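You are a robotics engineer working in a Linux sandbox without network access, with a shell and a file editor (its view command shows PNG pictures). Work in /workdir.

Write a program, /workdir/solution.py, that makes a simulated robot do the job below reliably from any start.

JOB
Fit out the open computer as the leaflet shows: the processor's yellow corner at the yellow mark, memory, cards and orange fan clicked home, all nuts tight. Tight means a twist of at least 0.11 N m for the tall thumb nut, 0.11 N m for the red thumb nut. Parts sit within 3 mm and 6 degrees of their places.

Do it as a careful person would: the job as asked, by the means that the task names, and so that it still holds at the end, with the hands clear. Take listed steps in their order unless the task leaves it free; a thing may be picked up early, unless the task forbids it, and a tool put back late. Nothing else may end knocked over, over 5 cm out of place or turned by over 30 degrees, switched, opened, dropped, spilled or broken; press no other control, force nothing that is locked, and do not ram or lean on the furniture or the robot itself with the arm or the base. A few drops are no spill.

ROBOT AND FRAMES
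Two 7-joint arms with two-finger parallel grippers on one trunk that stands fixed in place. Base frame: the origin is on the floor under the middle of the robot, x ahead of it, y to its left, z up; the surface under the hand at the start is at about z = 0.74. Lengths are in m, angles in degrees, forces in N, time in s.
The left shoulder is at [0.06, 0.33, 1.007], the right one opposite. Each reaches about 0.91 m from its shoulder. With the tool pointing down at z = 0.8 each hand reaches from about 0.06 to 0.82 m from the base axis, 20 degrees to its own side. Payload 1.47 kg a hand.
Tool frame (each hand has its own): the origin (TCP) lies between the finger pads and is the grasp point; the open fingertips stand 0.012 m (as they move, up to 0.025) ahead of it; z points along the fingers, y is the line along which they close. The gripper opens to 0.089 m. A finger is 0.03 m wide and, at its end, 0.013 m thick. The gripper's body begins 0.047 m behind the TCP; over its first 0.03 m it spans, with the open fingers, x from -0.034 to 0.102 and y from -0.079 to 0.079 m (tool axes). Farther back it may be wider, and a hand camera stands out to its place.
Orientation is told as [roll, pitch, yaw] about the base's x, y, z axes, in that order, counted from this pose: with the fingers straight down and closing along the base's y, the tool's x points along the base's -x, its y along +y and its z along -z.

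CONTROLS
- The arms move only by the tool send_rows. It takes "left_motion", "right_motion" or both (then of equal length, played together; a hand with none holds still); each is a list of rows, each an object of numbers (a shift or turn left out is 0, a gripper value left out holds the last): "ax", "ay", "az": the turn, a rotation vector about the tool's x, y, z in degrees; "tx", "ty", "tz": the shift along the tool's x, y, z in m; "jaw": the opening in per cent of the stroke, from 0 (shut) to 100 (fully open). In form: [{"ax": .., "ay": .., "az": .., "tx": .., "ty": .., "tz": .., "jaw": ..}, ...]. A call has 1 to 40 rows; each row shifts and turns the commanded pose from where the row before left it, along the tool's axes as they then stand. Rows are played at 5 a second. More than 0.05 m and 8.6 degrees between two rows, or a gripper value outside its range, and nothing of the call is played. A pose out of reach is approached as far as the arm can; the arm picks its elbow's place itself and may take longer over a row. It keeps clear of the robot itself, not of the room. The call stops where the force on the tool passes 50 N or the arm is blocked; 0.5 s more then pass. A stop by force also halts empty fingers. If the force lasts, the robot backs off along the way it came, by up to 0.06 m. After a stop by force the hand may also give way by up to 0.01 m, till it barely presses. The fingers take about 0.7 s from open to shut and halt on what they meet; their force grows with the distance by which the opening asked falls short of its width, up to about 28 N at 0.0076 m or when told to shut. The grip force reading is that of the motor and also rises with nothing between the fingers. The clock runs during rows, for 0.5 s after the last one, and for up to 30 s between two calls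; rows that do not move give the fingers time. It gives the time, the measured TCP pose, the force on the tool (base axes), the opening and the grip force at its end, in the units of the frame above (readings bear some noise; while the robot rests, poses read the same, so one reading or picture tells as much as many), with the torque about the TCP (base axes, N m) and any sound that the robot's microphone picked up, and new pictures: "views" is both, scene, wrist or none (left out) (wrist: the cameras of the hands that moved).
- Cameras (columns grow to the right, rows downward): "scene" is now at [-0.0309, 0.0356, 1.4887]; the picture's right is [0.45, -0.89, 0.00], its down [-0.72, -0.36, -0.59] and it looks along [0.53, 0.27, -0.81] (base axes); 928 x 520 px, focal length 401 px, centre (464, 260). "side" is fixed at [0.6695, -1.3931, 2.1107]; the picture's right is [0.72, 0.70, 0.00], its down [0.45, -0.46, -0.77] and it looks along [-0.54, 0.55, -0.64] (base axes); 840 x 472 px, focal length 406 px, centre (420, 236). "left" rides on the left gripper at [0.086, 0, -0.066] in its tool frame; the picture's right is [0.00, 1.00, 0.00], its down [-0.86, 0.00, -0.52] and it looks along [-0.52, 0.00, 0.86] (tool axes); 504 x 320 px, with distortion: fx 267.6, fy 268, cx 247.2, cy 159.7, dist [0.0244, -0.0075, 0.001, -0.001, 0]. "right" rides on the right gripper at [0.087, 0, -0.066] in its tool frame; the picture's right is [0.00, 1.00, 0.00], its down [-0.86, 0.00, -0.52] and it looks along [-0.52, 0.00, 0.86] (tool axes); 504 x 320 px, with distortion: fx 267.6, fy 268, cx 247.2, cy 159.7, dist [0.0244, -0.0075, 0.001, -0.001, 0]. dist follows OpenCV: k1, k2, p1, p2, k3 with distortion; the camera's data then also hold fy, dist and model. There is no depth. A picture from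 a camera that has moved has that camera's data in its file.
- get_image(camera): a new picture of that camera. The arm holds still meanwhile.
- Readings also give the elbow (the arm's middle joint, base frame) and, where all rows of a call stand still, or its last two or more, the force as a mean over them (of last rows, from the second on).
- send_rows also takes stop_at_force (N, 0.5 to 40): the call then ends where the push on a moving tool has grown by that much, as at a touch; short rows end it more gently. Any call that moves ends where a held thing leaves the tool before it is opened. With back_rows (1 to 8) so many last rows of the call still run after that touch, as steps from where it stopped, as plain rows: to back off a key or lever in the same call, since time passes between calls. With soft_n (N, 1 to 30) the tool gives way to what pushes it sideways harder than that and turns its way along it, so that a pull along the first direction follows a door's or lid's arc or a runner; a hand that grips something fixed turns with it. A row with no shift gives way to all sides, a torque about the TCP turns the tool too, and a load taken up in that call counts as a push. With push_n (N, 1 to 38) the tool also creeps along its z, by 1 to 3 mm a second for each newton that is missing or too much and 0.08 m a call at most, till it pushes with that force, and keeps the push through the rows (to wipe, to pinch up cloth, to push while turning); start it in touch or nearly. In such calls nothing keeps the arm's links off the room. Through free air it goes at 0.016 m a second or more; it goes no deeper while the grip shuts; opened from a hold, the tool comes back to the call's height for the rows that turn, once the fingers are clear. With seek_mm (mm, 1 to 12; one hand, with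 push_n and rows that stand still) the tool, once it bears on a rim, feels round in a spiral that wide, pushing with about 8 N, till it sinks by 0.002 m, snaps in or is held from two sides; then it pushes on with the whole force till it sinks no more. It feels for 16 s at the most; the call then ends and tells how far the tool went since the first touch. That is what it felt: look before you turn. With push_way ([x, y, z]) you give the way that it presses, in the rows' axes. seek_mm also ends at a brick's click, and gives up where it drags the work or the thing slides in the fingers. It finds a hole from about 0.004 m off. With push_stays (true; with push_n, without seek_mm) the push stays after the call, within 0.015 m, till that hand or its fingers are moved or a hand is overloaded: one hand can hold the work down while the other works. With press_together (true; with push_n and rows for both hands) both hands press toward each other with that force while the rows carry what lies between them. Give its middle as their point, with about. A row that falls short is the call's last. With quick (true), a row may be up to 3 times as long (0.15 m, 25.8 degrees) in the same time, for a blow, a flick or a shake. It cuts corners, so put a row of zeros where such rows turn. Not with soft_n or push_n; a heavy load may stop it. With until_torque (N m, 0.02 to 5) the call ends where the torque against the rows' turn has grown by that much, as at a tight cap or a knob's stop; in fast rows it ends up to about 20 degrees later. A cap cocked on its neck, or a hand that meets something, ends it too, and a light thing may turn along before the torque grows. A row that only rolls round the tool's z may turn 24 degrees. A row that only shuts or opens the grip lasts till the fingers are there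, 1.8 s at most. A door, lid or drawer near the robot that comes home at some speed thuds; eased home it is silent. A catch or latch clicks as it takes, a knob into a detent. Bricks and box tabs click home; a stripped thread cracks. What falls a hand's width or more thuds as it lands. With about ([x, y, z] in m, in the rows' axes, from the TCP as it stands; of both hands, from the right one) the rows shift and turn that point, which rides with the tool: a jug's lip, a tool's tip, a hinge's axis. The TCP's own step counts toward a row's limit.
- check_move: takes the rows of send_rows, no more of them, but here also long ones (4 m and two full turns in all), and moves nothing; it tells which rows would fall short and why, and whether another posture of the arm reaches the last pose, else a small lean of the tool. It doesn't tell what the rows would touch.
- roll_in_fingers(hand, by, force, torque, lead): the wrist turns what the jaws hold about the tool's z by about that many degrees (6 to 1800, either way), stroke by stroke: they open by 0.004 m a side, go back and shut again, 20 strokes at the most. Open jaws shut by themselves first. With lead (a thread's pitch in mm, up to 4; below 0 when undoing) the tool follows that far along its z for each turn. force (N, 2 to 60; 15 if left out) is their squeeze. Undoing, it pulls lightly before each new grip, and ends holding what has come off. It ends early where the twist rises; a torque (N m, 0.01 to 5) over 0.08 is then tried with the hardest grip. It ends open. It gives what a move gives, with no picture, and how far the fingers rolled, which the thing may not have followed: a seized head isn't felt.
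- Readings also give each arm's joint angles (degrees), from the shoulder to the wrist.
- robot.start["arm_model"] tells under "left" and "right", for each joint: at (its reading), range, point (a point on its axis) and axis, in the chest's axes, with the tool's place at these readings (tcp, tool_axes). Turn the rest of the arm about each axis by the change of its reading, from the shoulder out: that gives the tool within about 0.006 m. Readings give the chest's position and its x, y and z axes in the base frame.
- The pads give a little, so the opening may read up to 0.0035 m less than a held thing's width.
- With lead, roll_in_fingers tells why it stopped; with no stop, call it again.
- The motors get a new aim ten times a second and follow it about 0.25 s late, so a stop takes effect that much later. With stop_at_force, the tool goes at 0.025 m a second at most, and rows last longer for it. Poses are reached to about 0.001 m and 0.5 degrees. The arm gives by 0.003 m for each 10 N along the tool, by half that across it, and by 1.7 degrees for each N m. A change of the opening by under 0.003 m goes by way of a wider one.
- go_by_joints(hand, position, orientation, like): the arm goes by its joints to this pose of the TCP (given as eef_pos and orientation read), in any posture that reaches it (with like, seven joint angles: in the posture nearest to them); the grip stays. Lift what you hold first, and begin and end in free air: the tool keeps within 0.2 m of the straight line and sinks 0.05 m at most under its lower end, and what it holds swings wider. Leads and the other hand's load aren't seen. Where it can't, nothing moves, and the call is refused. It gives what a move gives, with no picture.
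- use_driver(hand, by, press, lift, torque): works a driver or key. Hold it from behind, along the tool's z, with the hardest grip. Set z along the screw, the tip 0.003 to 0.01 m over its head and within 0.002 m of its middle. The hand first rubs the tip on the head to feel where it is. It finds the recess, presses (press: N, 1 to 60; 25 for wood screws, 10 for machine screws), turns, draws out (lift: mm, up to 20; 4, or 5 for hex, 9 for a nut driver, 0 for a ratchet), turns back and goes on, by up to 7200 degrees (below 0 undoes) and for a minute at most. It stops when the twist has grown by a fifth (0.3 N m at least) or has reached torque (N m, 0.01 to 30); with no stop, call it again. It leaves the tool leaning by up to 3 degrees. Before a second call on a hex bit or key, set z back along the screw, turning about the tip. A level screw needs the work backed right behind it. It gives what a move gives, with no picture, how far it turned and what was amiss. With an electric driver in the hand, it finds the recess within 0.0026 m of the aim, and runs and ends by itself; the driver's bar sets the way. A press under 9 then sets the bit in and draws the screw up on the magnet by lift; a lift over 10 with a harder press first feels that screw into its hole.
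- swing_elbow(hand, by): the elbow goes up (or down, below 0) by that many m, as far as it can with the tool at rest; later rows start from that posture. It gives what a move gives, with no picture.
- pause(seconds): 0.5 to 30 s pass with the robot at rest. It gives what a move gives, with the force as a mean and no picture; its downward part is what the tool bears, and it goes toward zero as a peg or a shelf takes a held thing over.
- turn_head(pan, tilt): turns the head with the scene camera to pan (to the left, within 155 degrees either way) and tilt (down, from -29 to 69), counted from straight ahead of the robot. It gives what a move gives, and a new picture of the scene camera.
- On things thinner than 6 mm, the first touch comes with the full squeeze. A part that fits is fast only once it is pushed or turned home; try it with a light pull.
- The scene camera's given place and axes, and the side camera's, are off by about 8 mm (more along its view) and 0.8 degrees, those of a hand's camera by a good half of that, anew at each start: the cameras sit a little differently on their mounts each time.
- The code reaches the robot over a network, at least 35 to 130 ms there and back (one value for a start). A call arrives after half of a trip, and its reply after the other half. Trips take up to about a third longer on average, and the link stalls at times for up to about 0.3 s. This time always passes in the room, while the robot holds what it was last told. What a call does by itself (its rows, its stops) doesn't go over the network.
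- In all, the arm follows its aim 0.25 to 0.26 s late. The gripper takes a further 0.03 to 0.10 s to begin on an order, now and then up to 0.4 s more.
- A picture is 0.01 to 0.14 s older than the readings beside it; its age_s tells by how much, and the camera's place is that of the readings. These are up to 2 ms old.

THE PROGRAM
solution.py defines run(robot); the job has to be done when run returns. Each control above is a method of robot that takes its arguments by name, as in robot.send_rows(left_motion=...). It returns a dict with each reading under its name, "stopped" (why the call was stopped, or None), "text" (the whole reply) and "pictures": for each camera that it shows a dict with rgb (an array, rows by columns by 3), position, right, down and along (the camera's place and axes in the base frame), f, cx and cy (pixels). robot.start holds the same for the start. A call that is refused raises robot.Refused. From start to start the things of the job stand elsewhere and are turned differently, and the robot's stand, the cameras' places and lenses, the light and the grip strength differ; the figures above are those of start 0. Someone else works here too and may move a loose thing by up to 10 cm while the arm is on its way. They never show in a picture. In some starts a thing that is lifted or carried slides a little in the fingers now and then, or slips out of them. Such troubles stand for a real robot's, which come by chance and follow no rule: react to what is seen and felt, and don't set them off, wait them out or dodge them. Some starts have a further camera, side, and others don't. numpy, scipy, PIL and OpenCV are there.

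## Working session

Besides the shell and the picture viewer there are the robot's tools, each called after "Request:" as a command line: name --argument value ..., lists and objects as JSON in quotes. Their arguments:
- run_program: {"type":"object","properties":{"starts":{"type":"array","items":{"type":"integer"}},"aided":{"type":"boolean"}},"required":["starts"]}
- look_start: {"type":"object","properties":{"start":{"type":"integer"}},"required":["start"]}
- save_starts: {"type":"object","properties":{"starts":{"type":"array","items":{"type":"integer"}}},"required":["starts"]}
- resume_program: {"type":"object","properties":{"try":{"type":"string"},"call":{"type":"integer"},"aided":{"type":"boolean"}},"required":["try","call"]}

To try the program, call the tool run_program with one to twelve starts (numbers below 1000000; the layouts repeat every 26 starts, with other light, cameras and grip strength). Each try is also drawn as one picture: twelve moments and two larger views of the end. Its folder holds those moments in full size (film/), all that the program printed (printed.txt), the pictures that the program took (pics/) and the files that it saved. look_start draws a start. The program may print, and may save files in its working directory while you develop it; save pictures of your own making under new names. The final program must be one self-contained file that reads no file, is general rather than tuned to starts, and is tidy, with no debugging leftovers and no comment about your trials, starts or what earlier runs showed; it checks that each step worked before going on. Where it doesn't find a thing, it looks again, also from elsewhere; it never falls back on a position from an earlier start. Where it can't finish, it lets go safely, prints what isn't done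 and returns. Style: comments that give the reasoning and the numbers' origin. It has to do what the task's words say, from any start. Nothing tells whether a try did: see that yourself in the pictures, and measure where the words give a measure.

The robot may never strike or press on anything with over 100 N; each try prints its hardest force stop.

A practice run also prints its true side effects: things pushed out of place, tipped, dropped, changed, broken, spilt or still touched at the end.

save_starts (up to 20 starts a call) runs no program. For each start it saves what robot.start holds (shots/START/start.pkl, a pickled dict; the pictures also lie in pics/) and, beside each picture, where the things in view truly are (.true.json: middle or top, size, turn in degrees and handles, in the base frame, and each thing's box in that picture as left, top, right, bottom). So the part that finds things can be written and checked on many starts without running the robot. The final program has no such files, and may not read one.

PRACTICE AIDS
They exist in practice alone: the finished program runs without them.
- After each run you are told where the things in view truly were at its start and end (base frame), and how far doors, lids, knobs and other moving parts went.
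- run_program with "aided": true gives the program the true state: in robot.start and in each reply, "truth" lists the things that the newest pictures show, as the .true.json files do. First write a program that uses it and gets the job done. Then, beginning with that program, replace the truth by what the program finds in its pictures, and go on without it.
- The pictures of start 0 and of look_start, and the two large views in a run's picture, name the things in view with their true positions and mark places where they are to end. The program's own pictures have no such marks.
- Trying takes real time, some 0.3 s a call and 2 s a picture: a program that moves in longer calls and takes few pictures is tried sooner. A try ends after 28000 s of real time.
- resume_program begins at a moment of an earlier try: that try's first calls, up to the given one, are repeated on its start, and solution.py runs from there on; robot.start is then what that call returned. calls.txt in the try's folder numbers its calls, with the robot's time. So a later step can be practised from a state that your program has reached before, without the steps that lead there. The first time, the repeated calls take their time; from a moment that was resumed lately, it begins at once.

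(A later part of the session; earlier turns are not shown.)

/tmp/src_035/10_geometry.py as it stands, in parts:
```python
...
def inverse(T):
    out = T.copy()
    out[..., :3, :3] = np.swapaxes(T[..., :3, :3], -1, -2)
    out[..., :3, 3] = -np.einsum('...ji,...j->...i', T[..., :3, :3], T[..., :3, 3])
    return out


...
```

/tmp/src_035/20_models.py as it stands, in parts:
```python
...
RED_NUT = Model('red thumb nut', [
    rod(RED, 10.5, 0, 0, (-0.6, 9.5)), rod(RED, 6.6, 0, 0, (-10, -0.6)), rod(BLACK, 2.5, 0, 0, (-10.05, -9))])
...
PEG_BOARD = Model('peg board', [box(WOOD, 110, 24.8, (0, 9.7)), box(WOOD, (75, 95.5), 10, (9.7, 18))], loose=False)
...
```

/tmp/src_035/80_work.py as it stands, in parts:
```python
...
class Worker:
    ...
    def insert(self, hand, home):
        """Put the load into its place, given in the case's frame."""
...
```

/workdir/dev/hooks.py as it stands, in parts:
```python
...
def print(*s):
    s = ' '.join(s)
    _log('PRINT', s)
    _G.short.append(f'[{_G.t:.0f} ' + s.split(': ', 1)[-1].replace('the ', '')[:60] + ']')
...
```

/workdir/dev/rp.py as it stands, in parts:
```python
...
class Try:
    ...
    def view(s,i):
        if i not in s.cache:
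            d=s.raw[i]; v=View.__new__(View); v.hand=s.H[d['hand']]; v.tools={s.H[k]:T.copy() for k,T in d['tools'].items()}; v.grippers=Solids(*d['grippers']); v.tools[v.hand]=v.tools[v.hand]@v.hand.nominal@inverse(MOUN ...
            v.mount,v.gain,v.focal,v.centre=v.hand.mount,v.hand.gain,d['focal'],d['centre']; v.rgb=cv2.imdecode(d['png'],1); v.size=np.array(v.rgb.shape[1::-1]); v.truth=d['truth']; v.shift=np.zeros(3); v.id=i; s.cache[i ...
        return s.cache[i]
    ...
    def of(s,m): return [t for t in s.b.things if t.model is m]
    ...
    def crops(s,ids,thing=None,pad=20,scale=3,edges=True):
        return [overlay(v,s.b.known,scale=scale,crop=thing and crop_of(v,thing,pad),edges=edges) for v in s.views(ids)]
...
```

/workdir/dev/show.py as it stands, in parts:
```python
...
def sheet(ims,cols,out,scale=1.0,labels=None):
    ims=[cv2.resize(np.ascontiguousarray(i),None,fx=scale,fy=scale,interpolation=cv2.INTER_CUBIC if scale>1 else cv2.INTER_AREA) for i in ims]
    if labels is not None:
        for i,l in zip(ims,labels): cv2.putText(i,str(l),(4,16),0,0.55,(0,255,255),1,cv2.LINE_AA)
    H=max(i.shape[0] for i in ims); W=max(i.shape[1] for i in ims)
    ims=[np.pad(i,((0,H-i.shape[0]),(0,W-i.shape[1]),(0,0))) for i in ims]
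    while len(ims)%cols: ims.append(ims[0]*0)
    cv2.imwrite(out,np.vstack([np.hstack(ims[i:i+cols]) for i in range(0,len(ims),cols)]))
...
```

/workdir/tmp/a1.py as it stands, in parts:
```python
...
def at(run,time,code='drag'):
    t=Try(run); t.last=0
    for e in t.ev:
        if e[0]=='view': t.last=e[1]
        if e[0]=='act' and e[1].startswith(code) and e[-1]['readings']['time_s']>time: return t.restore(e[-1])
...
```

```bash
cd /workdir && cat dev/rp.py | head -80; cat tmp/a1.py | head -40; sed -n 150,175p src/20_models.py
```

```text
"""offline replay of recorded tries"""
import sys; sys.path.insert(0,'/workdir/dev')
from fake import *
import glob
def events(run):
    d=f'/workdir/runs/{run}'; out=[]
    for name in sorted(glob.glob(d+'/rec*.pkl'),key=lambda n:(len(n),n)):
        f=open(name,'rb')
        while True:
            try: out.append(pickle.load(f))
            except (EOFError,pickle.UnpicklingError): break
    return out
class Try:
    def __init__(s,run):
        s.ev=events(run); s.raw={e[1]:e[2] for e in s.ev if e[0]=='view'}
        s.r=Fake(); s.w=Worker(s.r); s.b=s.w.bench; s.eyes=s.w.eyes; s.H=s.r.hands={h.name:h for h in s.b.hands}; s.cache={}
    def find(s,kind): return [e for e in s.ev if e[0]==kind]
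    def restore(s,st):
        b=s.b; b.things=[]
        for n,T,h,seat,sure,last in st['things']:
            m=MODELS[n] if n!='table' else Model('table',[box(CLOTH,st['x'],st['y'],(TABLE-25,TABLE))],1,loose=False)
            t=Thing(m,T); t.seat,t.sure,t.last=seat,sure,last; t.hand=h and s.H[h]; b.things.append(t)
        b.case,b.rack,b.leaflet=(next(t for t in b.things if t.model is m) for m in (CASE,RACK,LEAFLET))
        b.x=None; b.things.pop(0); b.set_table(np.array([st['x'],st['y']]))
        b.left.readings.update(st['readings'])
        for n,h in s.H.items():
            h.mount[:]=st['mounts'][n]; h.gain[:]=st['gains'][n]; h.aim,h.grip,h.nominal=st['hands'][n]; h.mount[:]=MOUNT@inverse(h.nominal)@h.mount; h.load=next((t for t in b.things if t.hand is h),None)
            s.r.cmd[n]=h.aim; s.r.q[n]=h.joints; s.r.w[n]=h.width
        s.cache={}
        for t,ids in zip(b.things,st.get('tviews',[])): t.views=s.views(ids)
        return s
    def view(s,i):
        if i not in s.cache:
            d=s.raw[i]; v=View.__new__(View); v.hand=s.H[d['hand']]; v.tools={s.H[k]:T.copy() for k,T in d['tools'].items()}; v.grippers=Solids(*d['grippers']); v.tools[v.hand]=v.tools[v.hand]@v.hand.nominal@inverse(MOUNT)
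            v.mount,v.gain,v.focal,v.centre=v.hand.mount,v.hand.gain,d['focal'],d['centre']; v.rgb=cv2.imdecode(d['png'],1); v.size=np.array(v.rgb.shape[1::-1]); v.truth=d['truth']; v.shift=np.zeros(3); v.id=i; s.cache[i]=v
        return s.cache[i]
    def views(s,ids): return [s.view(i) for i in ids]
    def of(s,m): return [t for t in s.b.things if t.model is m]
    def show(s,ids,thing=None,pad=20,scale=3,cols=3,edges=True,out='/workdir/tmp/a.png'):
        sheet(s.crops(ids,thing,pad,scale,edges),cols,out,1,ids)
    def crops(s,ids,thing=None,pad=20,scale=3,edges=True):
        return [overlay(v,s.b.known,scale=scale,crop=thing and crop_of(v,thing,pad),edges=edges) for v in s.views(ids)]
def why(t,thing,home=None):
    """which test rejects the grips"""
    b=t.b; plan=Plan(b,thing.model,dict(STEPS)[thing.model] if home is None else home); g=plan.grips
    tools=thing.T@g['T']; tilt=angle(tools[:,:3,2],-Z)
    print(thing.model.name,'at',thing.T[:3,3],'grips',len(g),'finite onward',np.isfinite(plan.onward).sum(1),'finite inserts',np.isfinite(plan.inserts).sum(1),'min',plan.inserts.min(1))
    ok=np.flatnonzero(tilt<65); ex=np.array([np.maximum(h.arm.excess(tools)[0],h.arm.excess(shifted(tools,35*Z))[0]) for h in b.hands])
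    others=[('room%d'%i,b.room[i:i+1]) for i in range(len(b.room))]+[(o.model.name,o.model.solids.at(o.T)) for o in b.known if o is not thing and not o.hand]
    rows=[]
    for k in ok:
        gs=[(gaps(tools[k:k+1],g['width'][k],s)[0],n) for n,s in others]; rows.append((tilt[k],ex[:,k],min(gs),plan.onward[:,k],g['width'][k]))
    for r in sorted(rows,key=lambda r:r[0]+max(r[1].min(),0)+10*max(-r[2][0],0))[:8]: print('  tilt %.0f'%r[0],'excess',r[1].round(),'gap %.1f'%r[2][0],r[2][1],'onward',r[3].round(1),'w',r[4])
    return plan
def why2(t,n,home=None,top=8):
    b=t.b; p=Plan(b,n.model,HOMES[n.model] if home is None else home); p.allow_handover()
    G=p.grips; tools=n.T@G['T']; tilt=angle(tools[:,:3,2],-Z)
    others=[('room%d'%i,b.room[i:i+1]) for i in range(len(b.room))]+[(o.model.name[:6],o.model.solids.at(o.T)) for o in b.known if o is not n and not o.hand and o is not b.case]
    others+=[('case%d'%i,CASE.solids.at(b.case.T)[i:i+1]) for i in range(len(CASE.solids))]*bool(norm(n.T[:3,3]-b.case.T[:3,3])<300)
    print(n.model.name,'pick',round(p.pick(n)[0],1),'at',n.T[:3,3].round(),'case',(inverse(b.case.T)@n.T)[:3,3].round(),'up',n.T[2,:3].round(2))
    ks=np.flatnonzero(tilt<65); al=np.array([gaps(tools[k:k+1],G['width'][k],b.obstacles(n))[0] for k in ks])
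    for k in ks[np.argsort(-al)[:top]]:
        gs=sorted((round(float(gaps(tools[k:k+1],G['width'][k],s)[0]),1),nm) for nm,s in others)
        print('  tilt %.0f w %.0f'%(tilt[k],G['width'][k]),gs[:3],'onward',p.onward[:,k].round(),'excess',[round(float(h.arm.excess(tools[k])[0])) for h in b.hands])
    return p
import sys; sys.path.insert(0,'dev')
from rp import *
def truth(t,name):
    i=max(i for i in t.raw if i<=t.last)
    for j in range(i,max(i-6,0),-1):
        r=[(np.round(np.array(o['centre'])*1000),o['yaw'],o['tilt'],o.get('foot_top_z')) for o in t.raw[j]['truth'] or [] if name in o['name']]
        if r: return r
def at(run,time,code='drag'):
    t=Try(run); t.last=0
    for e in t.ev:
        if e[0]=='view': t.last=e[1]
        if e[0]=='act' and e[1].startswith(code) and e[-1]['readings']['time_s']>time: return t.restore(e[-1])
if __name__=='__main__':
  ims=[]
  for run,time in (('034_start474',2110),('034_start481',1580),('034_start487',1900)):
    t=at(run,time); n=min((n for n in t.of(DISK) if n.T is not None and n.seat is None),key=lambda n:n.T[2,3])
    print(run,truth(t,'disk'),'lowest',lowest(DISK,n.T),'gap',gap_of(n,[o for o in t.b.known if o is not n and o.model.name!='table']), t.b.case.T[:3,3].round(), t.b.x,t.b.y)
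    why2(t,n,top=3)
    ims+=t.crops([t.last-1,t.last],n,50,2)
  sheet(ims,2,'/workdir/tmp/a.png',1)
    box(METAL, (-35.5, -17.7), (-7.8, 4.8), (-12.3, 1.2))])
CASE_FAN = Model('case fan', [box(BLACK, 12.2, 29.5, 29.6), rod(METAL, 11.5, (-12.4, 12.4), 0, 0)])
DISK = Model('disk drive', [
    box(METAL, 50, 4.7, 35), box(WHITE, 36, 4.75, (-20, 13)), box(TEAL, 36, 4.75, (13, 25))])
BAR = Model('clamp bar', [box(YELLOW, 9, 60, 5), *(rod(BLACK, 2.8, 0, y, (-5.05, 5.05)) for y in (-48.2, 48.2))])
SUPPLY = Model('power supply', [box(DARK, 74.8, 20, 41), box(WHITE, 35.5, 20.05, (-12.7, 27))])

RACK = Model('rack', [
    box(WOOD, 143.5, 80.5, (0, 10.5)),
    *(box(WOOD, (x - 4.5, x + 4.5), 70, (10, 18.5)) for x in (-126.5, -84.5)),
    *(box(WOOD, (x - 8, x + 8), (46 * s, 63 * s), (10, 30)) for x in (-126.5, -84.5) for s in (-1, 1)),
    box(WOOD, (-46, -37), (-15.5, 18.5), (10, 18.5)), box(WOOD, (-57, -38), (45.5, 56.5), (10, 19)),
    box(WOOD, (-4, 5), 48, (10, 18.5)), box(WOOD, (-14, -6), 41, (10, 23)),
    *(box(WOOD, (x - 8.5, x + 8.5), 54, (10, 25.7)) for x in (42.3, 84.3, 126.3))], points=300, loose=False)
PEG_BOARD = Model('peg board', [box(WOOD, 110, 24.8, (0, 9.7)), box(WOOD, (75, 95.5), 10, (9.7, 18))], loose=False)
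LEAFLET = Model('leaflet', [
    box(WHITE, (0, 4), 209, (4, 340)).at(spin(Y, 30)), box(PRINT, (-0.1, 1), 200, (13, 330)).at(spin(Y, 30)),
    box(WHITE, (0, 180), 209, (0, 4))], points=400, loose=False, yaw=15)
# Where parts normally stand in the rack; a search begins there as well as everywhere else.
RACK_SLOTS = {MEMORY: pose([(-126.8, 0, 28), (-84.8, 0, 28)]), NETWORK: pose([(-48.8, 13, 44)], -90 * Z),
              GRAPHICS: pose([(-6.2, 7.5, 44)], -90 * Z), DISK: pose([(x, 0, 47) for x in (42.5, 84.5, 126.5)], 90 * Z)}


def fingertip(width):
    """How far the fingertips stand ahead of the TCP; they swing on 55 mm links."""
    return np.sqrt(55 ** 2 - (width / 2 - 9.035) ** 2) - 30.039
```

```bash
cd /workdir && cat src/60_bench.py src/62_eyes.py
```

```text
# ------------------------------------------------------------------ the bench
HIGH = TABLE + 120  # hands travel above this; the tallest things, the red nuts, end 107 mm up
APART = 140  # go_by_joints refuses to bring the two hands much closer than this
FAR = 3000
FLOOR, CLUTTER = (box(ANY, FAR, FAR, (0, top)) for top in (TABLE, HIGH - 12))
PARKED = {'left': tool_pose((350, 550, 1120), (0, 0, 90)), 'right': tool_pose((300, -350, 1150), (0, 0, 90))}
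# Three poses from which the left camera takes in all of the table ahead of its shoulder.
OVERVIEW = [tool_pose((455, 275, 1100), (0, 0, 40)), tool_pose((485, 355, 1100), (0, 0, -40)),
            tool_pose((480, 300, 1110), (0, 20, 180))]
# The tool's turns for looking at what lies on the table, and for looking in under the other gripper.
FROM_ABOVE = leaning([-15 * Y, 0 * Y, 15 * Y, 30 * Y, 10 * Y + 20 * X, 10 * Y - 20 * X], 30)
FROM_ASIDE = leaning([-15 * Y, -30 * Y, -45 * Y], 30)
# Joint steps that lift the tool and that draw it in, both without tilting it.
LIFT, TUCK = np.array([[0, -1, 0, 0, 0, 1, 0], [0, -1, 0, 1, 0, 0, 0]])


class Bench:
    """Both hands and all that is known of the table, with the ways to move among it."""

    def __init__(self, robot):
        readings = dict(robot.start)
        self.robot = robot
        self.hands = self.left, self.right = [Hand(robot, name, readings) for name in PARKED]
        self.case, self.leaflet, self.rack = Thing(CASE), Thing(LEAFLET), Thing(RACK)
        parts = sorted((model for model, _ in STEPS), key=lambda m: -m.area * len(m.skin))  # to seek large ones first
        self.things = [self.case, self.leaflet, self.rack, Thing(PEG_BOARD), *map(Thing, parts)]
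        self.trunk = Solids.join([rod(ANY, 75, *hand.arm.shoulder[:2], (0, 900)) for hand in self.hands])
        self.room = Solids.join([FLOOR, self.trunk])
        self.x = self.y = None  # the table's extent
        self.bumps = []  # solids where a part that was being put down met something unseen

    @property
    def known(self):
        return [t for t in self.things if t.T is not None]

    @property
    def lying(self):
        """The known parts that are neither built in nor in a hand."""
        return [t for t in self.known if t.model.loose and t.seat is None and not t.hand]

    def other(self, hand):
        return self.hands[hand is self.left]

    def place(self, thing):
        return thing.place({hand: hand.tool for hand in self.hands})

    def carry_seated(self):
        for thing in self.things:
            if thing.seat is not None:
                thing.T = self.case.T @ thing.seat

    def obstacles(self, *but):
        solids = [t.model.solids.at(t.T) for t in self.known if t not in but and not t.hand]
        if self.x is not None and self.leaflet.T is None:  # it leans somewhere at the back of the table
            solids.append(box(ANY, (self.x[0] + 430, FAR), FAR, TABLE + 310))
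        return Solids.join([self.room] + solids)

    def room_at(self, model, poses, fixed, sweep):
        """For a part at these poses on the table: the gap to what stands there, and to the table's edge."""
        corners = apply(poses, model.corners)[..., :2]
        edge = np.minimum(corners - (self.x[0], self.y[0]), (self.x[1], self.y[1]) - corners).min((1, 2))
        return clearance(model.solids, poses, fixed[fixed.corners()[..., 2].max(1) > TABLE + 1], sweep, 50), edge

    def in_case(self, thing):
        return (np.abs(inverse(self.case.T) @ thing.T)[:2, 3] < CASE.corners[:, :2].max(0)).all()

    def under_leaflet(self, spot):
        return (self.leaflet.T is not None
                and clearance(box(ANY, 3, 3, 3), pose(spot), solids_of([self.leaflet]), 300 * Z)[0] < 0)

    def set_table(self, extents):
        """Keep out of the walls, of a cabinet on the left, and of the things on the wooden table that adjoins
        on the right: its cables, its row of boxes, a microphone, a webcam and another leaflet."""
        (x0, x1), (y0, y1), slab = *extents, (TABLE - 25, TABLE)
        tops = [box(CLOTH, *extents, slab), box(VENEER, (x0, x1), (y0 - 40, y0 - 8), slab)]
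        self.things[:int(self.x is not None)] = [Thing(Model('table', tops, 1, loose=False), np.eye(4))]
        self.x, self.y = extents
        self.room = Solids.join([
            FLOOR, self.trunk, box(ANY, (x1, FAR), FAR, FAR), box(ANY, FAR, (y1 + 20, FAR), FAR),
            box(ANY, (-FAR, x0 - 150), (y1 - 330, FAR), TABLE + 160), box(ANY, FAR, (-FAR, y0 - 85), TABLE + 12),
            box(ANY, (x0 + 295, FAR), (-FAR, y0 - 45), TABLE + 65),
            box(ANY, (x0 + 330, x0 + 400), (y0 - 102, y0 - 64), TABLE + 222),
            box(ANY, (x0 + 300, FAR), (-FAR, y0 - 135), TABLE + 165),
            box(ANY, (x0 + 390, FAR), (-FAR, y0 - 210), TABLE + 305)])

    def passable(self, hand, start, end, fixed):
        """Whether the arm gets from one posture to the other, clear of everything.

        go_by_joints would take another way if this one strayed by 200 mm or sank by 50 mm.
        """
        share = np.linspace(0, 1, int(np.abs(end - start).max() / 4) + 3)[:, None]
        joints = start + share * (end - start)
        tools = hand.arm.tool(joints)
        path = tools[:, :3, 3]
        if (norm(path - path[0] - share * (path[-1] - path[0])).max() > 150
                or path[:, 2].min() < path[[0, -1], 2].min() - 35
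                or np.any((end < hand.arm.limits[0]) | (end > hand.arm.limits[1]))):
            return False
        gaps = np.minimum(clearance(hand.body(), tools, fixed, enough=10), hand.arm.room(joints, fixed))
        return gaps.min() > min(8, gaps[0] - 1, gaps[-1] - 1) and gaps[-1] > 0

    def round_about(self, hand):
        """All that a travelling hand has to keep clear of."""
        other = self.other(hand)
        return Solids.join([CLUTTER, self.obstacles(), other.body().at(other.tool), other.arm.solids(other.joints)])

    def travel(self, hand, goal, *then, alone=True):
        """Take the hand through free air to the goal, in a posture from which rows reach the poses `then`.

        If it works `alone`, the other hand is parked first.
        """
        if alone:
            self.park(self.other(hand))
        fixed = self.round_about(hand)
        hand.meant, goal = goal, hand.arm.within_reach(goal)
        ends, strain = (a[0] for a in hand.arm.course(self.obstacles(), *(T[None] for T in (goal, *then))))
        strain = strain + np.abs(ends - hand.joints).max(1) / 200
        detours = [lift * LIFT + tuck * TUCK for tuck in (0, 20, 40) for lift in (0, 6, 14)]
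        routes = [(0, ())] + list(itertools.product(detours, ((0.5,), (0, 0.5, 1))))
        for end in ends[np.argsort(strain)[:np.isfinite(strain).sum()]]:
            for detour, shares in routes:
                stops = [hand.joints + share * (end - hand.joints) + detour for share in shares]
                if all(self.passable(hand, a, b, fixed) for a, b in zip([hand.joints] + stops, stops + [end])):
                    try:
                        for stop in stops:
                            hand.go(hand.arm.tool(stop), stop)
                        return hand.go(goal, end)
                    except Refusal:  # even from close by: it is the posture, not the way
                        break
        # The robot may have turned a joint right round; it finds its own way back, near where the tool is.
        above = hand.arm.within_reach(shifted(hand.aim, 60 * Z + 30 * unit(hand.arm.shoulder - hand.aim[:3, 3])))
        usual = hand.arm.postures(above[None])[0][0, 0]
        if np.abs(usual - hand.joints)[:6].max() > 120:
            hand.go(above, usual)
        raise Mishap('there is no free way for the arm')

    def park(self, hand):
        if norm(hand.tool[:3, 3] - PARKED[hand.name][:3, 3]) > 20:
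            self.travel(hand, PARKED[hand.name], alone=False)

    def gate(self, hand, tool, way):
        """The pose along `way` from the tool pose at which the hand and its load are high enough to travel."""
        low = apply(tool, hand.body().corners().reshape(-1, 3))[:, 2].min()
        return shifted(tool, way * max(HIGH + 4 - low, 0) / max(way[2], 0.4))

    def rise(self, hand):
        """Up to travelling height: a load goes straight up, empty fingers back along their own axis."""
        if hand.load and self.leaflet.T is not None:  # first out from under the leaflet, which leans
            backs = hand.aim @ pose(-np.outer(range(0, 100, 20), Z))
            if k := (clearance(gripper(hand.width), backs, solids_of([self.leaflet]), 150 * Z) > 1).argmax():
                hand.slide(backs[k], touch=16)
        beside = not hand.load and norm((hand.aim - self.other(hand).aim)[:3, 3]) < APART - 20
        gate = self.gate(hand, hand.aim @ pose(-APART * beside * Z), Z if hand.load else -hand.aim[:3, 2])
        if norm((gate - hand.aim)[:3, 3]) > 6 and hand.slide(gate, touch=16):
            raise Mishap('the hand caught on something as it rose')
# --------------------------------------------------------------------- looking
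# How far a thing may be from where it is thought to be, in mm and degrees.  Neighbouring edge
# points err alike, so a spread that is to hold its own against them is a quarter of the true one.
STILL = np.array([4, 4, 0.2, 0.3, 0.3, 4])  # measured before, and not touched since
GRIPPED = np.array([0.2, 0.05, 0.2, 0.1, 0.5, 0.1])  # in the tool's axes, as the fingers shut on it
SLID = np.array([1.5, 0.1, 3, 0.3, 5, 0.3])  # the pads fix all but two slides and a swing
SLIDES = np.array([(x, 0, z, 0, swing, 0) for x, z, swing in (
    (0, 0, 0), (0, 6, 0), (0, 12, 0), (6, 0, 0), (-6, 0, 0), (0, 2, 10), (0, 2, -10))], float)
FAR_SLIDES = np.array([(x, 0, z, 0, swing, 0) for x, z, swing in itertools.product(
    range(-24, 25, 8), range(-8, 41, 8), range(-72, 73, 12))])
SEATED = np.array([0.5, 0.5, 0.05, 0.1, 0.1, 1])
STUCK = pose([8 * Z] + [6 * Z] * 4, 12 * np.array([0 * Z, X, -X, Y, -Y]))  # ways to stick above the seat
ON_STUD = np.array([0.1, 0.1, 2, 0.1, 0.1, 0.1])
DRIFT = np.array([1.5, 1.5, 0.01, 0.002, 0.002, 0.5])  # the case stands loose and creeps as parts go in


def upright(thing):
    """Of the poses in which a part looks alike, the one with z most nearly up; a lying nut gets a level y."""
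    if thing.model not in KINDS:
        return thing.T
    kind = KINDS[thing.model]
    T = max(thing.T @ kind.twins, key=lambda T: T[2, 2])
    return T @ spin(Z, np.degrees(np.arctan2(T[2, 1], T[2, 0]))) if kind.round and abs(T[2, 2]) < 0.99 else T


class Eyes:
    """Takes pictures with the hand cameras and keeps the bench's things up to date by them."""

    def __init__(self, bench):
        self.bench = bench

    def look(self, hand):
        picture = hand.picture()
        tools = {h: h.tool for h in self.bench.hands}
        # The picture and the readings each tell the tool's pose with a noise of their own.
        tools[hand] = nudged(hand.tool, difference(camera_pose(picture) @ inverse(MOUNT), hand.tool) / 2)
        robot = Solids.join([part for h, T in tools.items() for part in (
            fingers(h.width).at(T), PALM.at(T), h.arm.solids(h.joints))] + [CAMERA.at(tools[self.bench.other(hand)])])
        robot.half = robot.half + 1
        view = View(picture, hand, tools, robot, hand.mount)
        view.gain = hand.gain
        return view

    def look_at(self, hand, spots, distance):
        """One view of each spot, from directions that differ and that nothing blocks."""
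        bench, other, views = self.bench, self.bench.other(hand), []
        turns = FROM_ASIDE if other.load else FROM_ABOVE
        turns, scales = np.tile(turns, (3, 1, 1)), np.repeat([1, 1.25, 1.6], len(turns))
        sight = (turns @ hand.mount)[:, :3, :3] @ unit(Z - 0.15 * Y)  # the fingers hide the picture's foot
        if not other.load:
            bench.park(other)
        fixed, screens = bench.round_about(hand), Solids.join([bench.obstacles(), gripper(other.width).at(other.tool)])
        for spot in spots:
            tools = shifted(turns, spot - (distance * scales)[:, None] * sight - turns[:, :3, :3] @ hand.mount[:3, 3])
            joints, strain = hand.arm.postures(tools)
            cost = (strain + np.abs(joints - hand.joints).max(2) / 150).min(1) + 3 * scales
            cost += RANDOM.random(len(cost)) / 2  # so that a second look round differs from the first
            cost[(clearance(hand.body(), tools, fixed) < 15) | (norm((tools - other.tool)[:, :3, 3]) < APART)] = np.inf
            cost += 2 * (clearance(box(ANY, 1, 1, 1), pose(spot - 30 * sight), screens, -200 * sight) < 0)
            for view in views:
                toward = view.camera[:3, 3] - spot
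                apart = norm(unit(toward) + sight) + norm(view.camera[:3, 0] - (tools @ hand.mount)[:, :3, 0]) / 4
                cost += 3 * np.exp(-(apart / 0.6) ** 2) * (norm(toward) < 1.5 * distance)
            for k in np.argsort(cost)[:min(np.isfinite(cost).sum(), 4)]:
                try:
                    bench.travel(hand, tools[k], alone=False)
                except Mishap:
                    continue
                views.append(self.look(hand))
                break
        return views

    def cover(self, hand):
        """Views of the table as far as the hand sees it, row by row; each shows about 560 x 360 mm."""
        bench = self.bench
        xs, ys = (np.linspace(a + 70, b - 80, n) for (a, b), n in ((bench.x, 3), (bench.y, 6)))
        spots = np.array([(x, y, TABLE) for k, y in enumerate(ys) for x in xs[::(-1) ** k]])
        spots = spots[(norm(spots - hand.arm.shoulder) < 1000) & (spots[:, 1] < hand.arm.shoulder[1] + 500)]
        return self.look_at(hand, [spot for spot in spots if not bench.under_leaflet(spot)], 290)

    def identify(self, views, wanted, near=None, patient=True):
        """Search the views for those of the things that are lost, all over the table or `near` a spot.

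        The clearest finds are taken first, and the pixels that they explain count no more.  Later
        rounds go through the table in bands, as a false trail in one could outweigh a faint true one.
        The second tries resting poses only: two black fans side by side look like one lying across them.
        """
        bench = self.bench
        x, y = (bench.x + (-30, 30), bench.y + (-30, 30)) if near is None else near[:2, None] + (-170, 170)
        canvases = [Canvas(view, bench.known) for view in views]
        rounds = (0.55, 8, 1, True), (0.45, 8, 2, False), (0.45, 8, 4, True), (0.33, 25, 3, True)
        for least, floating, bands, free in rounds[:3 + patient]:
            for thing in [t for t in wanted if t.T is None and t.seat is None]:
                model, seeds = thing.model, [] if thing.last is None else [*thing.last @ spin(Z, (0, 180))]
                if model in RACK_SLOTS and bench.rack.T is not None:
                    seeds += [slot for T in bench.rack.T @ spin(Z, (0, 180)) for slot in T @ RACK_SLOTS[model]]
                finds = []
                for band in itertools.pairwise(np.linspace(*y, 1 + (bands if model.loose and near is None else 1))):
                    # The leaflet leans against the wall at the back.
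                    found, like, met = search(model, canvases, bench.known, x + (300 * (model is LEAFLET), 0), band,
                                              [T for T in seeds if band[0] < T[1, 3] < band[1]], free and model.loose)
                    deepest = -20 if met > 0.7 and like > 0.5 else -10  # the models have no holes or notches
                    plausible = (like > 0.3 * (met < 0.55) and not bench.under_leaflet(found.T[:3, 3])
                                 and deepest < gap_of(found, bench.known) < floating + 10 * (bench.rack.T is None))
                    faint = 0.1 if like > 0.8 or model is RACK else 0.2  # wood on wood has hardly any edges
                    if plausible and met > least if model.loose else met > faint:
                        finds.append((met, found))
                if finds:
                    met, found = max(finds, key=lambda find: find[0])
                    thing.T = upright(found)
                    thing.sure = not model.loose or met > 0.6 and thing.T[2, 2] > 0.9995 and model.radius > 30
                    for canvas in canvases:
                        canvas.paint(thing, keep=True)

    def survey(self):
        """Find the table, the case and everything else, and calibrate the cameras on them."""
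        bench, hand = self.bench, self.bench.left
        views = []
        for goal in OVERVIEW:
            bench.travel(hand, goal)
            views.append(self.look(hand))
        hand.gain[:] = balance(views)
        bench.set_table(find_table(views))
        self.identify(views, [bench.leaflet])
        views += self.cover(hand)
        self.identify(views[:3] + views[3::4], [bench.case])
        if bench.case.T is None:
            raise Mishap('the case is nowhere to be seen')
        quarters = np.array([(-90, 40, 0), (-90, -60, 0), (60, -60, 0), (60, 60, 0)])
        close = self.look_at(hand, apply(bench.case.T, quarters), 260)
        fit([bench.case], views[:3] + close, bench.known, [LEVEL], (16, 12, 8, 5), calibrate=True)
        fit([bench.case], views + close, bench.known, [LEVEL], (6, 4, 3, 2), shaky=True, calibrate=True)
        bench.set_table(find_table(views + close))
        bench.leaflet.lose()
        self.identify(views, bench.things, patient=False)
        self.settle_rack(views)
        things = bench.known[1:]
        fit(things, views + close, bench.known, [freedom(t) for t in things], (3, 2), shaky=True, calibrate=True)
        # The right camera is calibrated on what the left one has measured.
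        corners = apply(bench.case.T, CASE.corners * (0.7, 0.7, 0))
        corner = corners[norm(corners - bench.right.arm.shoulder).argmin()]
        more = self.cover(bench.right) + self.look_at(bench.right, corner + np.array([120 * X, 0 * X]), 280)
        bench.right.gain[:] = balance(more)
        things = [t for t in things if t is not bench.leaflet]
        fit(things, more, bench.known, [STILL / 20] * len(things), (12, 8, 5, 3, 2), shaky=True, calibrate=True)
        self.identify(views + more, bench.things)

    def settle_rack(self, views):
        """The rack shows best once the parts in it are explained, and it must have them in its slots."""
        bench, rack = self.bench, self.bench.rack
        if rack.T is not None:
            rack.lose()
        self.identify(views, [rack])
        parts = [t for t in bench.lying if t.model in RACK_SLOTS and t.T[2, 2] > 0.99 and not bench.in_case(t)]
        turns = spin(Z, (0, 180))
        options = [] if rack.T is None else [(T, 1.5) for T in rack.T @ turns]  # being seen outweighs one part
        options += [(T @ inverse(slot), 0) for t in parts for T in t.T @ turns for slot in RACK_SLOTS[t.model]]
        if options:
            rack.T = max(options, key=lambda option: option[1] + sum(
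                norm((option[0] @ RACK_SLOTS[t.model] - t.T)[:, :3, 3]).min() < 15 for t in parts))[0]
            refit(rack, views, bench.known)
            rack.sure = True

    def review(self, views):
        """Mark as lost the things whose colours or edges are missing where they should show, and all that they carry.

        Even of the rack's faint edges a quarter are met; by chance, about a tenth are.
        """
        bench, gone = self.bench, []
        canvases = [Canvas(view, bench.known) for view in views]
        for thing in bench.lying + [t for t in bench.known if t.model in (RACK, PEG_BOARD)]:
            _, like, pixels = np.sum([c.paint(thing) for c in canvases], 0)
            first, (share, count) = thing.T, fit([thing], facing(thing, views, 4), bench.known, [STILL / 4], (3, 2))
            thing.T = first
            if like < -0.5 * pixels - 100 or share * count < 0.17 * count - 8:
                gone += [thing] + [t for t in bench.lying if not thing.model.loose and gap_of(t, [thing]) < 3]
        for thing in set(gone):
            thing.lose()

    def measure(self, thing, views):
        """Fit a thing anew to close views; if it does not show in them where it was, it is lost."""
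        bench = self.bench
        thing.lose()
        found, like, met = polish(thing.model, thing.last[None], [Canvas(v, bench.known) for v in views], bench.known)
        if thing.model.loose:
            met = settle(found, views, bench.known)
        if met > 0.5 and like > 0 or met > 0.35 and like > 0.5:
            thing.T, thing.sure, thing.views = upright(found), True, views

    def look_round(self, spots, distance):
        """Views of the spots by the left hand, unless only the right is free or it is much nearer."""
        hand = min(self.bench.hands,
                   key=lambda h: (bool(h.load), norm(spots[0] - h.arm.shoulder) + 80 * (h.name == 'right')))
        return self.look_at(hand, spots, distance)

    def inspect(self, thing):
        """Measure a thing closely from three sides; if it is not there, search round about, then everywhere."""
        bench, views = self.bench, []
        if thing.T is not None:
            views = self.look_round([thing.T[:3, 3]] * 3, 220 + thing.model.radius / 2 * (not thing.model.loose))
            self.measure(thing, views)
        if thing.T is None and thing.last is not None:
            spot = np.append(thing.last[:2, 3], TABLE + 20)
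            views += self.look_round(spot + 40 * np.array([X, Y, -X, -Y]), 300)
            self.review(views)
            if bench.rack.T is not None:
                self.identify(views, bench.things, spot)
        if thing.T is None:
            views += [view for hand in bench.hands if not hand.load for view in self.cover(hand)]
            self.review(views)
            if bench.rack.T is None:
                self.identify(views, bench.things, patient=False)
                self.settle_rack(views)
            self.identify(views, bench.things)
        thing.sought = True
        if thing.T is None:
            raise Mishap(f'the {thing.model.name} is nowhere to be seen')

    def locate(self, thing, views):
        """Measure anew a thing that should be where it was; the newest view must show it there."""
        bench, first = self.bench, thing.T
        if thing.hand:
            return self.locate_held(thing, views)
        spread = DRIFT if thing is bench.case else STILL
        share, count = fit([thing], views[-1:], bench.known, [spread], (8, 5, 3, 2))
        if share * count < 0.25 * count - (20 if thing is bench.case else 2):  # a load may hide nearly all of the case
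            thing.T, thing.sure = first, False
            raise Mishap(f'the {thing.model.name} is not where it was')
        thing.T = first
        if thing.views and thing.model.loose:
            settle(thing, thing.views + views, bench.known)
        else:
            fit([thing], views, bench.known, [spread], (8, 5, 3, 2), shaky=True)
        bench.carry_seated()

    def locate_held(self, thing, views):
        """A held thing sits as it was gripped, unless it plainly fits better where it may have slid to."""
        first, known, reaches = thing.T, self.bench.known, (12, 8, 5, 3, 2)
        share = fit([thing], views, known, [GRIPPED], reaches, shaky=True)[0]
        if share < 0.6 or stray(thing, first) > 2.5:
            options = [(first, GRIPPED, 1.2)] + [(T, SLID, 1) for T in nudged(first, SLIDES)]
            if best_fit(thing, views, known, options, reaches, shaky=True) < 0.25:
                thing.T = first

    def inspect_held(self, hand):
        """Its own camera sees a load from one side only, so the other one measures where it has slid to."""
        bench, thing = self.bench, hand.load
        goal = shifted(hand.aim, (max(bench.x[0] + 130, 440), 130, HIGH + 90) - bench.place(thing)[:3, 3])
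        thing.sure = True
        bench.travel(hand, goal)
        views = self.look_at(bench.other(hand), [bench.place(thing)[:3, 3]] * 3, 260)
        if len(views) < 2:
            return
        self.locate_held(thing, views)
        first, canvases = thing.T, [Canvas(view, [t for t in bench.known if t is not thing]) for view in views]

        def gain(T):
            thing.T = T
            return sum(canvas.paint(thing)[0] for canvas in canvases)

        far = [(T, SLID, 1) for T in sorted(nudged(first, FAR_SLIDES), key=gain)[-4:]]  # beyond the edges' reach
        if best_fit(thing, views, bench.known, [(first, GRIPPED, 1.3)] + far, (12, 8, 5, 3, 2), shaky=True) < 0.25:
            thing.T = first

    def locate_seated(self, thing, views, home):
        """A part that was let go in its place is there, unless it plainly fits better otherwise."""
        bench = self.bench
        fit([bench.case], views, bench.known, [DRIFT], (8, 5, 3, 2), shaky=True)
        bench.carry_seated()
        T = min(bench.case.T @ home @ KINDS[thing.model].turns, key=lambda T: stray(thing, T))
        if thing.model is PROCESSOR:  # too flat for a tilt to show; colours tell which corner is the yellow one
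            share = best_fit(thing, views, bench.known, [(T, PLUMB / 4, 1)], (8, 6, 4, 3, 2))
            canvases = [Canvas(view, [t for t in bench.known if t is not thing]) for view in views]
            thing.T = max(thing.T @ spin(Z, range(0, 360, 90)),
                          key=lambda T: sum(c.paint(Thing(PROCESSOR, T))[0] for c in canvases))
            return share
        options = [(T, SEATED, 1.15), (T, LOOSE / 4, 1), (thing.T, LOOSE / 4, 1)]
        share = best_fit(thing, views, bench.known, options)
        if share < 0.6:
            share = best_fit(thing, views, bench.known, options + [(stuck, LOOSE / 4, 1) for stuck in T @ STUCK])
        return share

    def inspect_seated(self, thing, home):
        """Measure from three sides a part that should be in its place or nearly so."""
        views = self.look_round([thing.T[:3, 3]] * 3, 220)
        if self.locate_seated(thing, views, home) > 0.4:
            thing.sure = True
        else:
            self.measure(thing, views)

    def locate_nut(self, nut, views, home):
        """Measure how far down its stud a nut is."""
        bench = self.bench
        self.locate(bench.case, views)
        best_fit(nut, views, bench.known, [(bench.case.T @ shifted(home, up * Z), ON_STUD, 1) for up in (0, 3, 6)])
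        nut.seat = inverse(bench.case.T) @ nut.T
```

```bash
cd /workdir && cat > tmp/b1.py <<'E'
import sys; sys.path.insert(0,'dev'); sys.path.insert(0,'tmp')
from a1 import *
t=at('035_start500',1480,'red')
n=min((n for n in t.of(RED_NUT) if n.T is not None),key=lambda n:abs(n.T[0,3]-665))
pb=t.of(PEG_BOARD)[0]
print('nut',n.T.round(2)); print('board',None if pb.T is None else pb.T.round(2)); print('nut in board',(inverse(pb.T)@n.T)[:3,3])
ims=t.crops([179,180,181,182,183],n,70,3)
ims+=[cv2.resize(t.view(i).rgb,None,fx=1,fy=1) for i in (184,186,187,188)]
sheet(ims,3,'/workdir/tmp/a.png',1)
E
python3 tmp/b1.py
```

```text
nut [[ -0.43  -0.9    0.   665.71]
 [  0.9   -0.43  -0.   -69.71]
 [  0.     0.     1.   758.45]
 [  0.     0.     0.     1.  ]]
board [[ -0.02   1.     0.   667.54]
 [ -1.    -0.02  -0.   -10.12]
 [ -0.    -0.     1.   740.  ]
 [  0.     0.     0.     1.  ]]
nut in board [59.61 -0.71 18.45]
```

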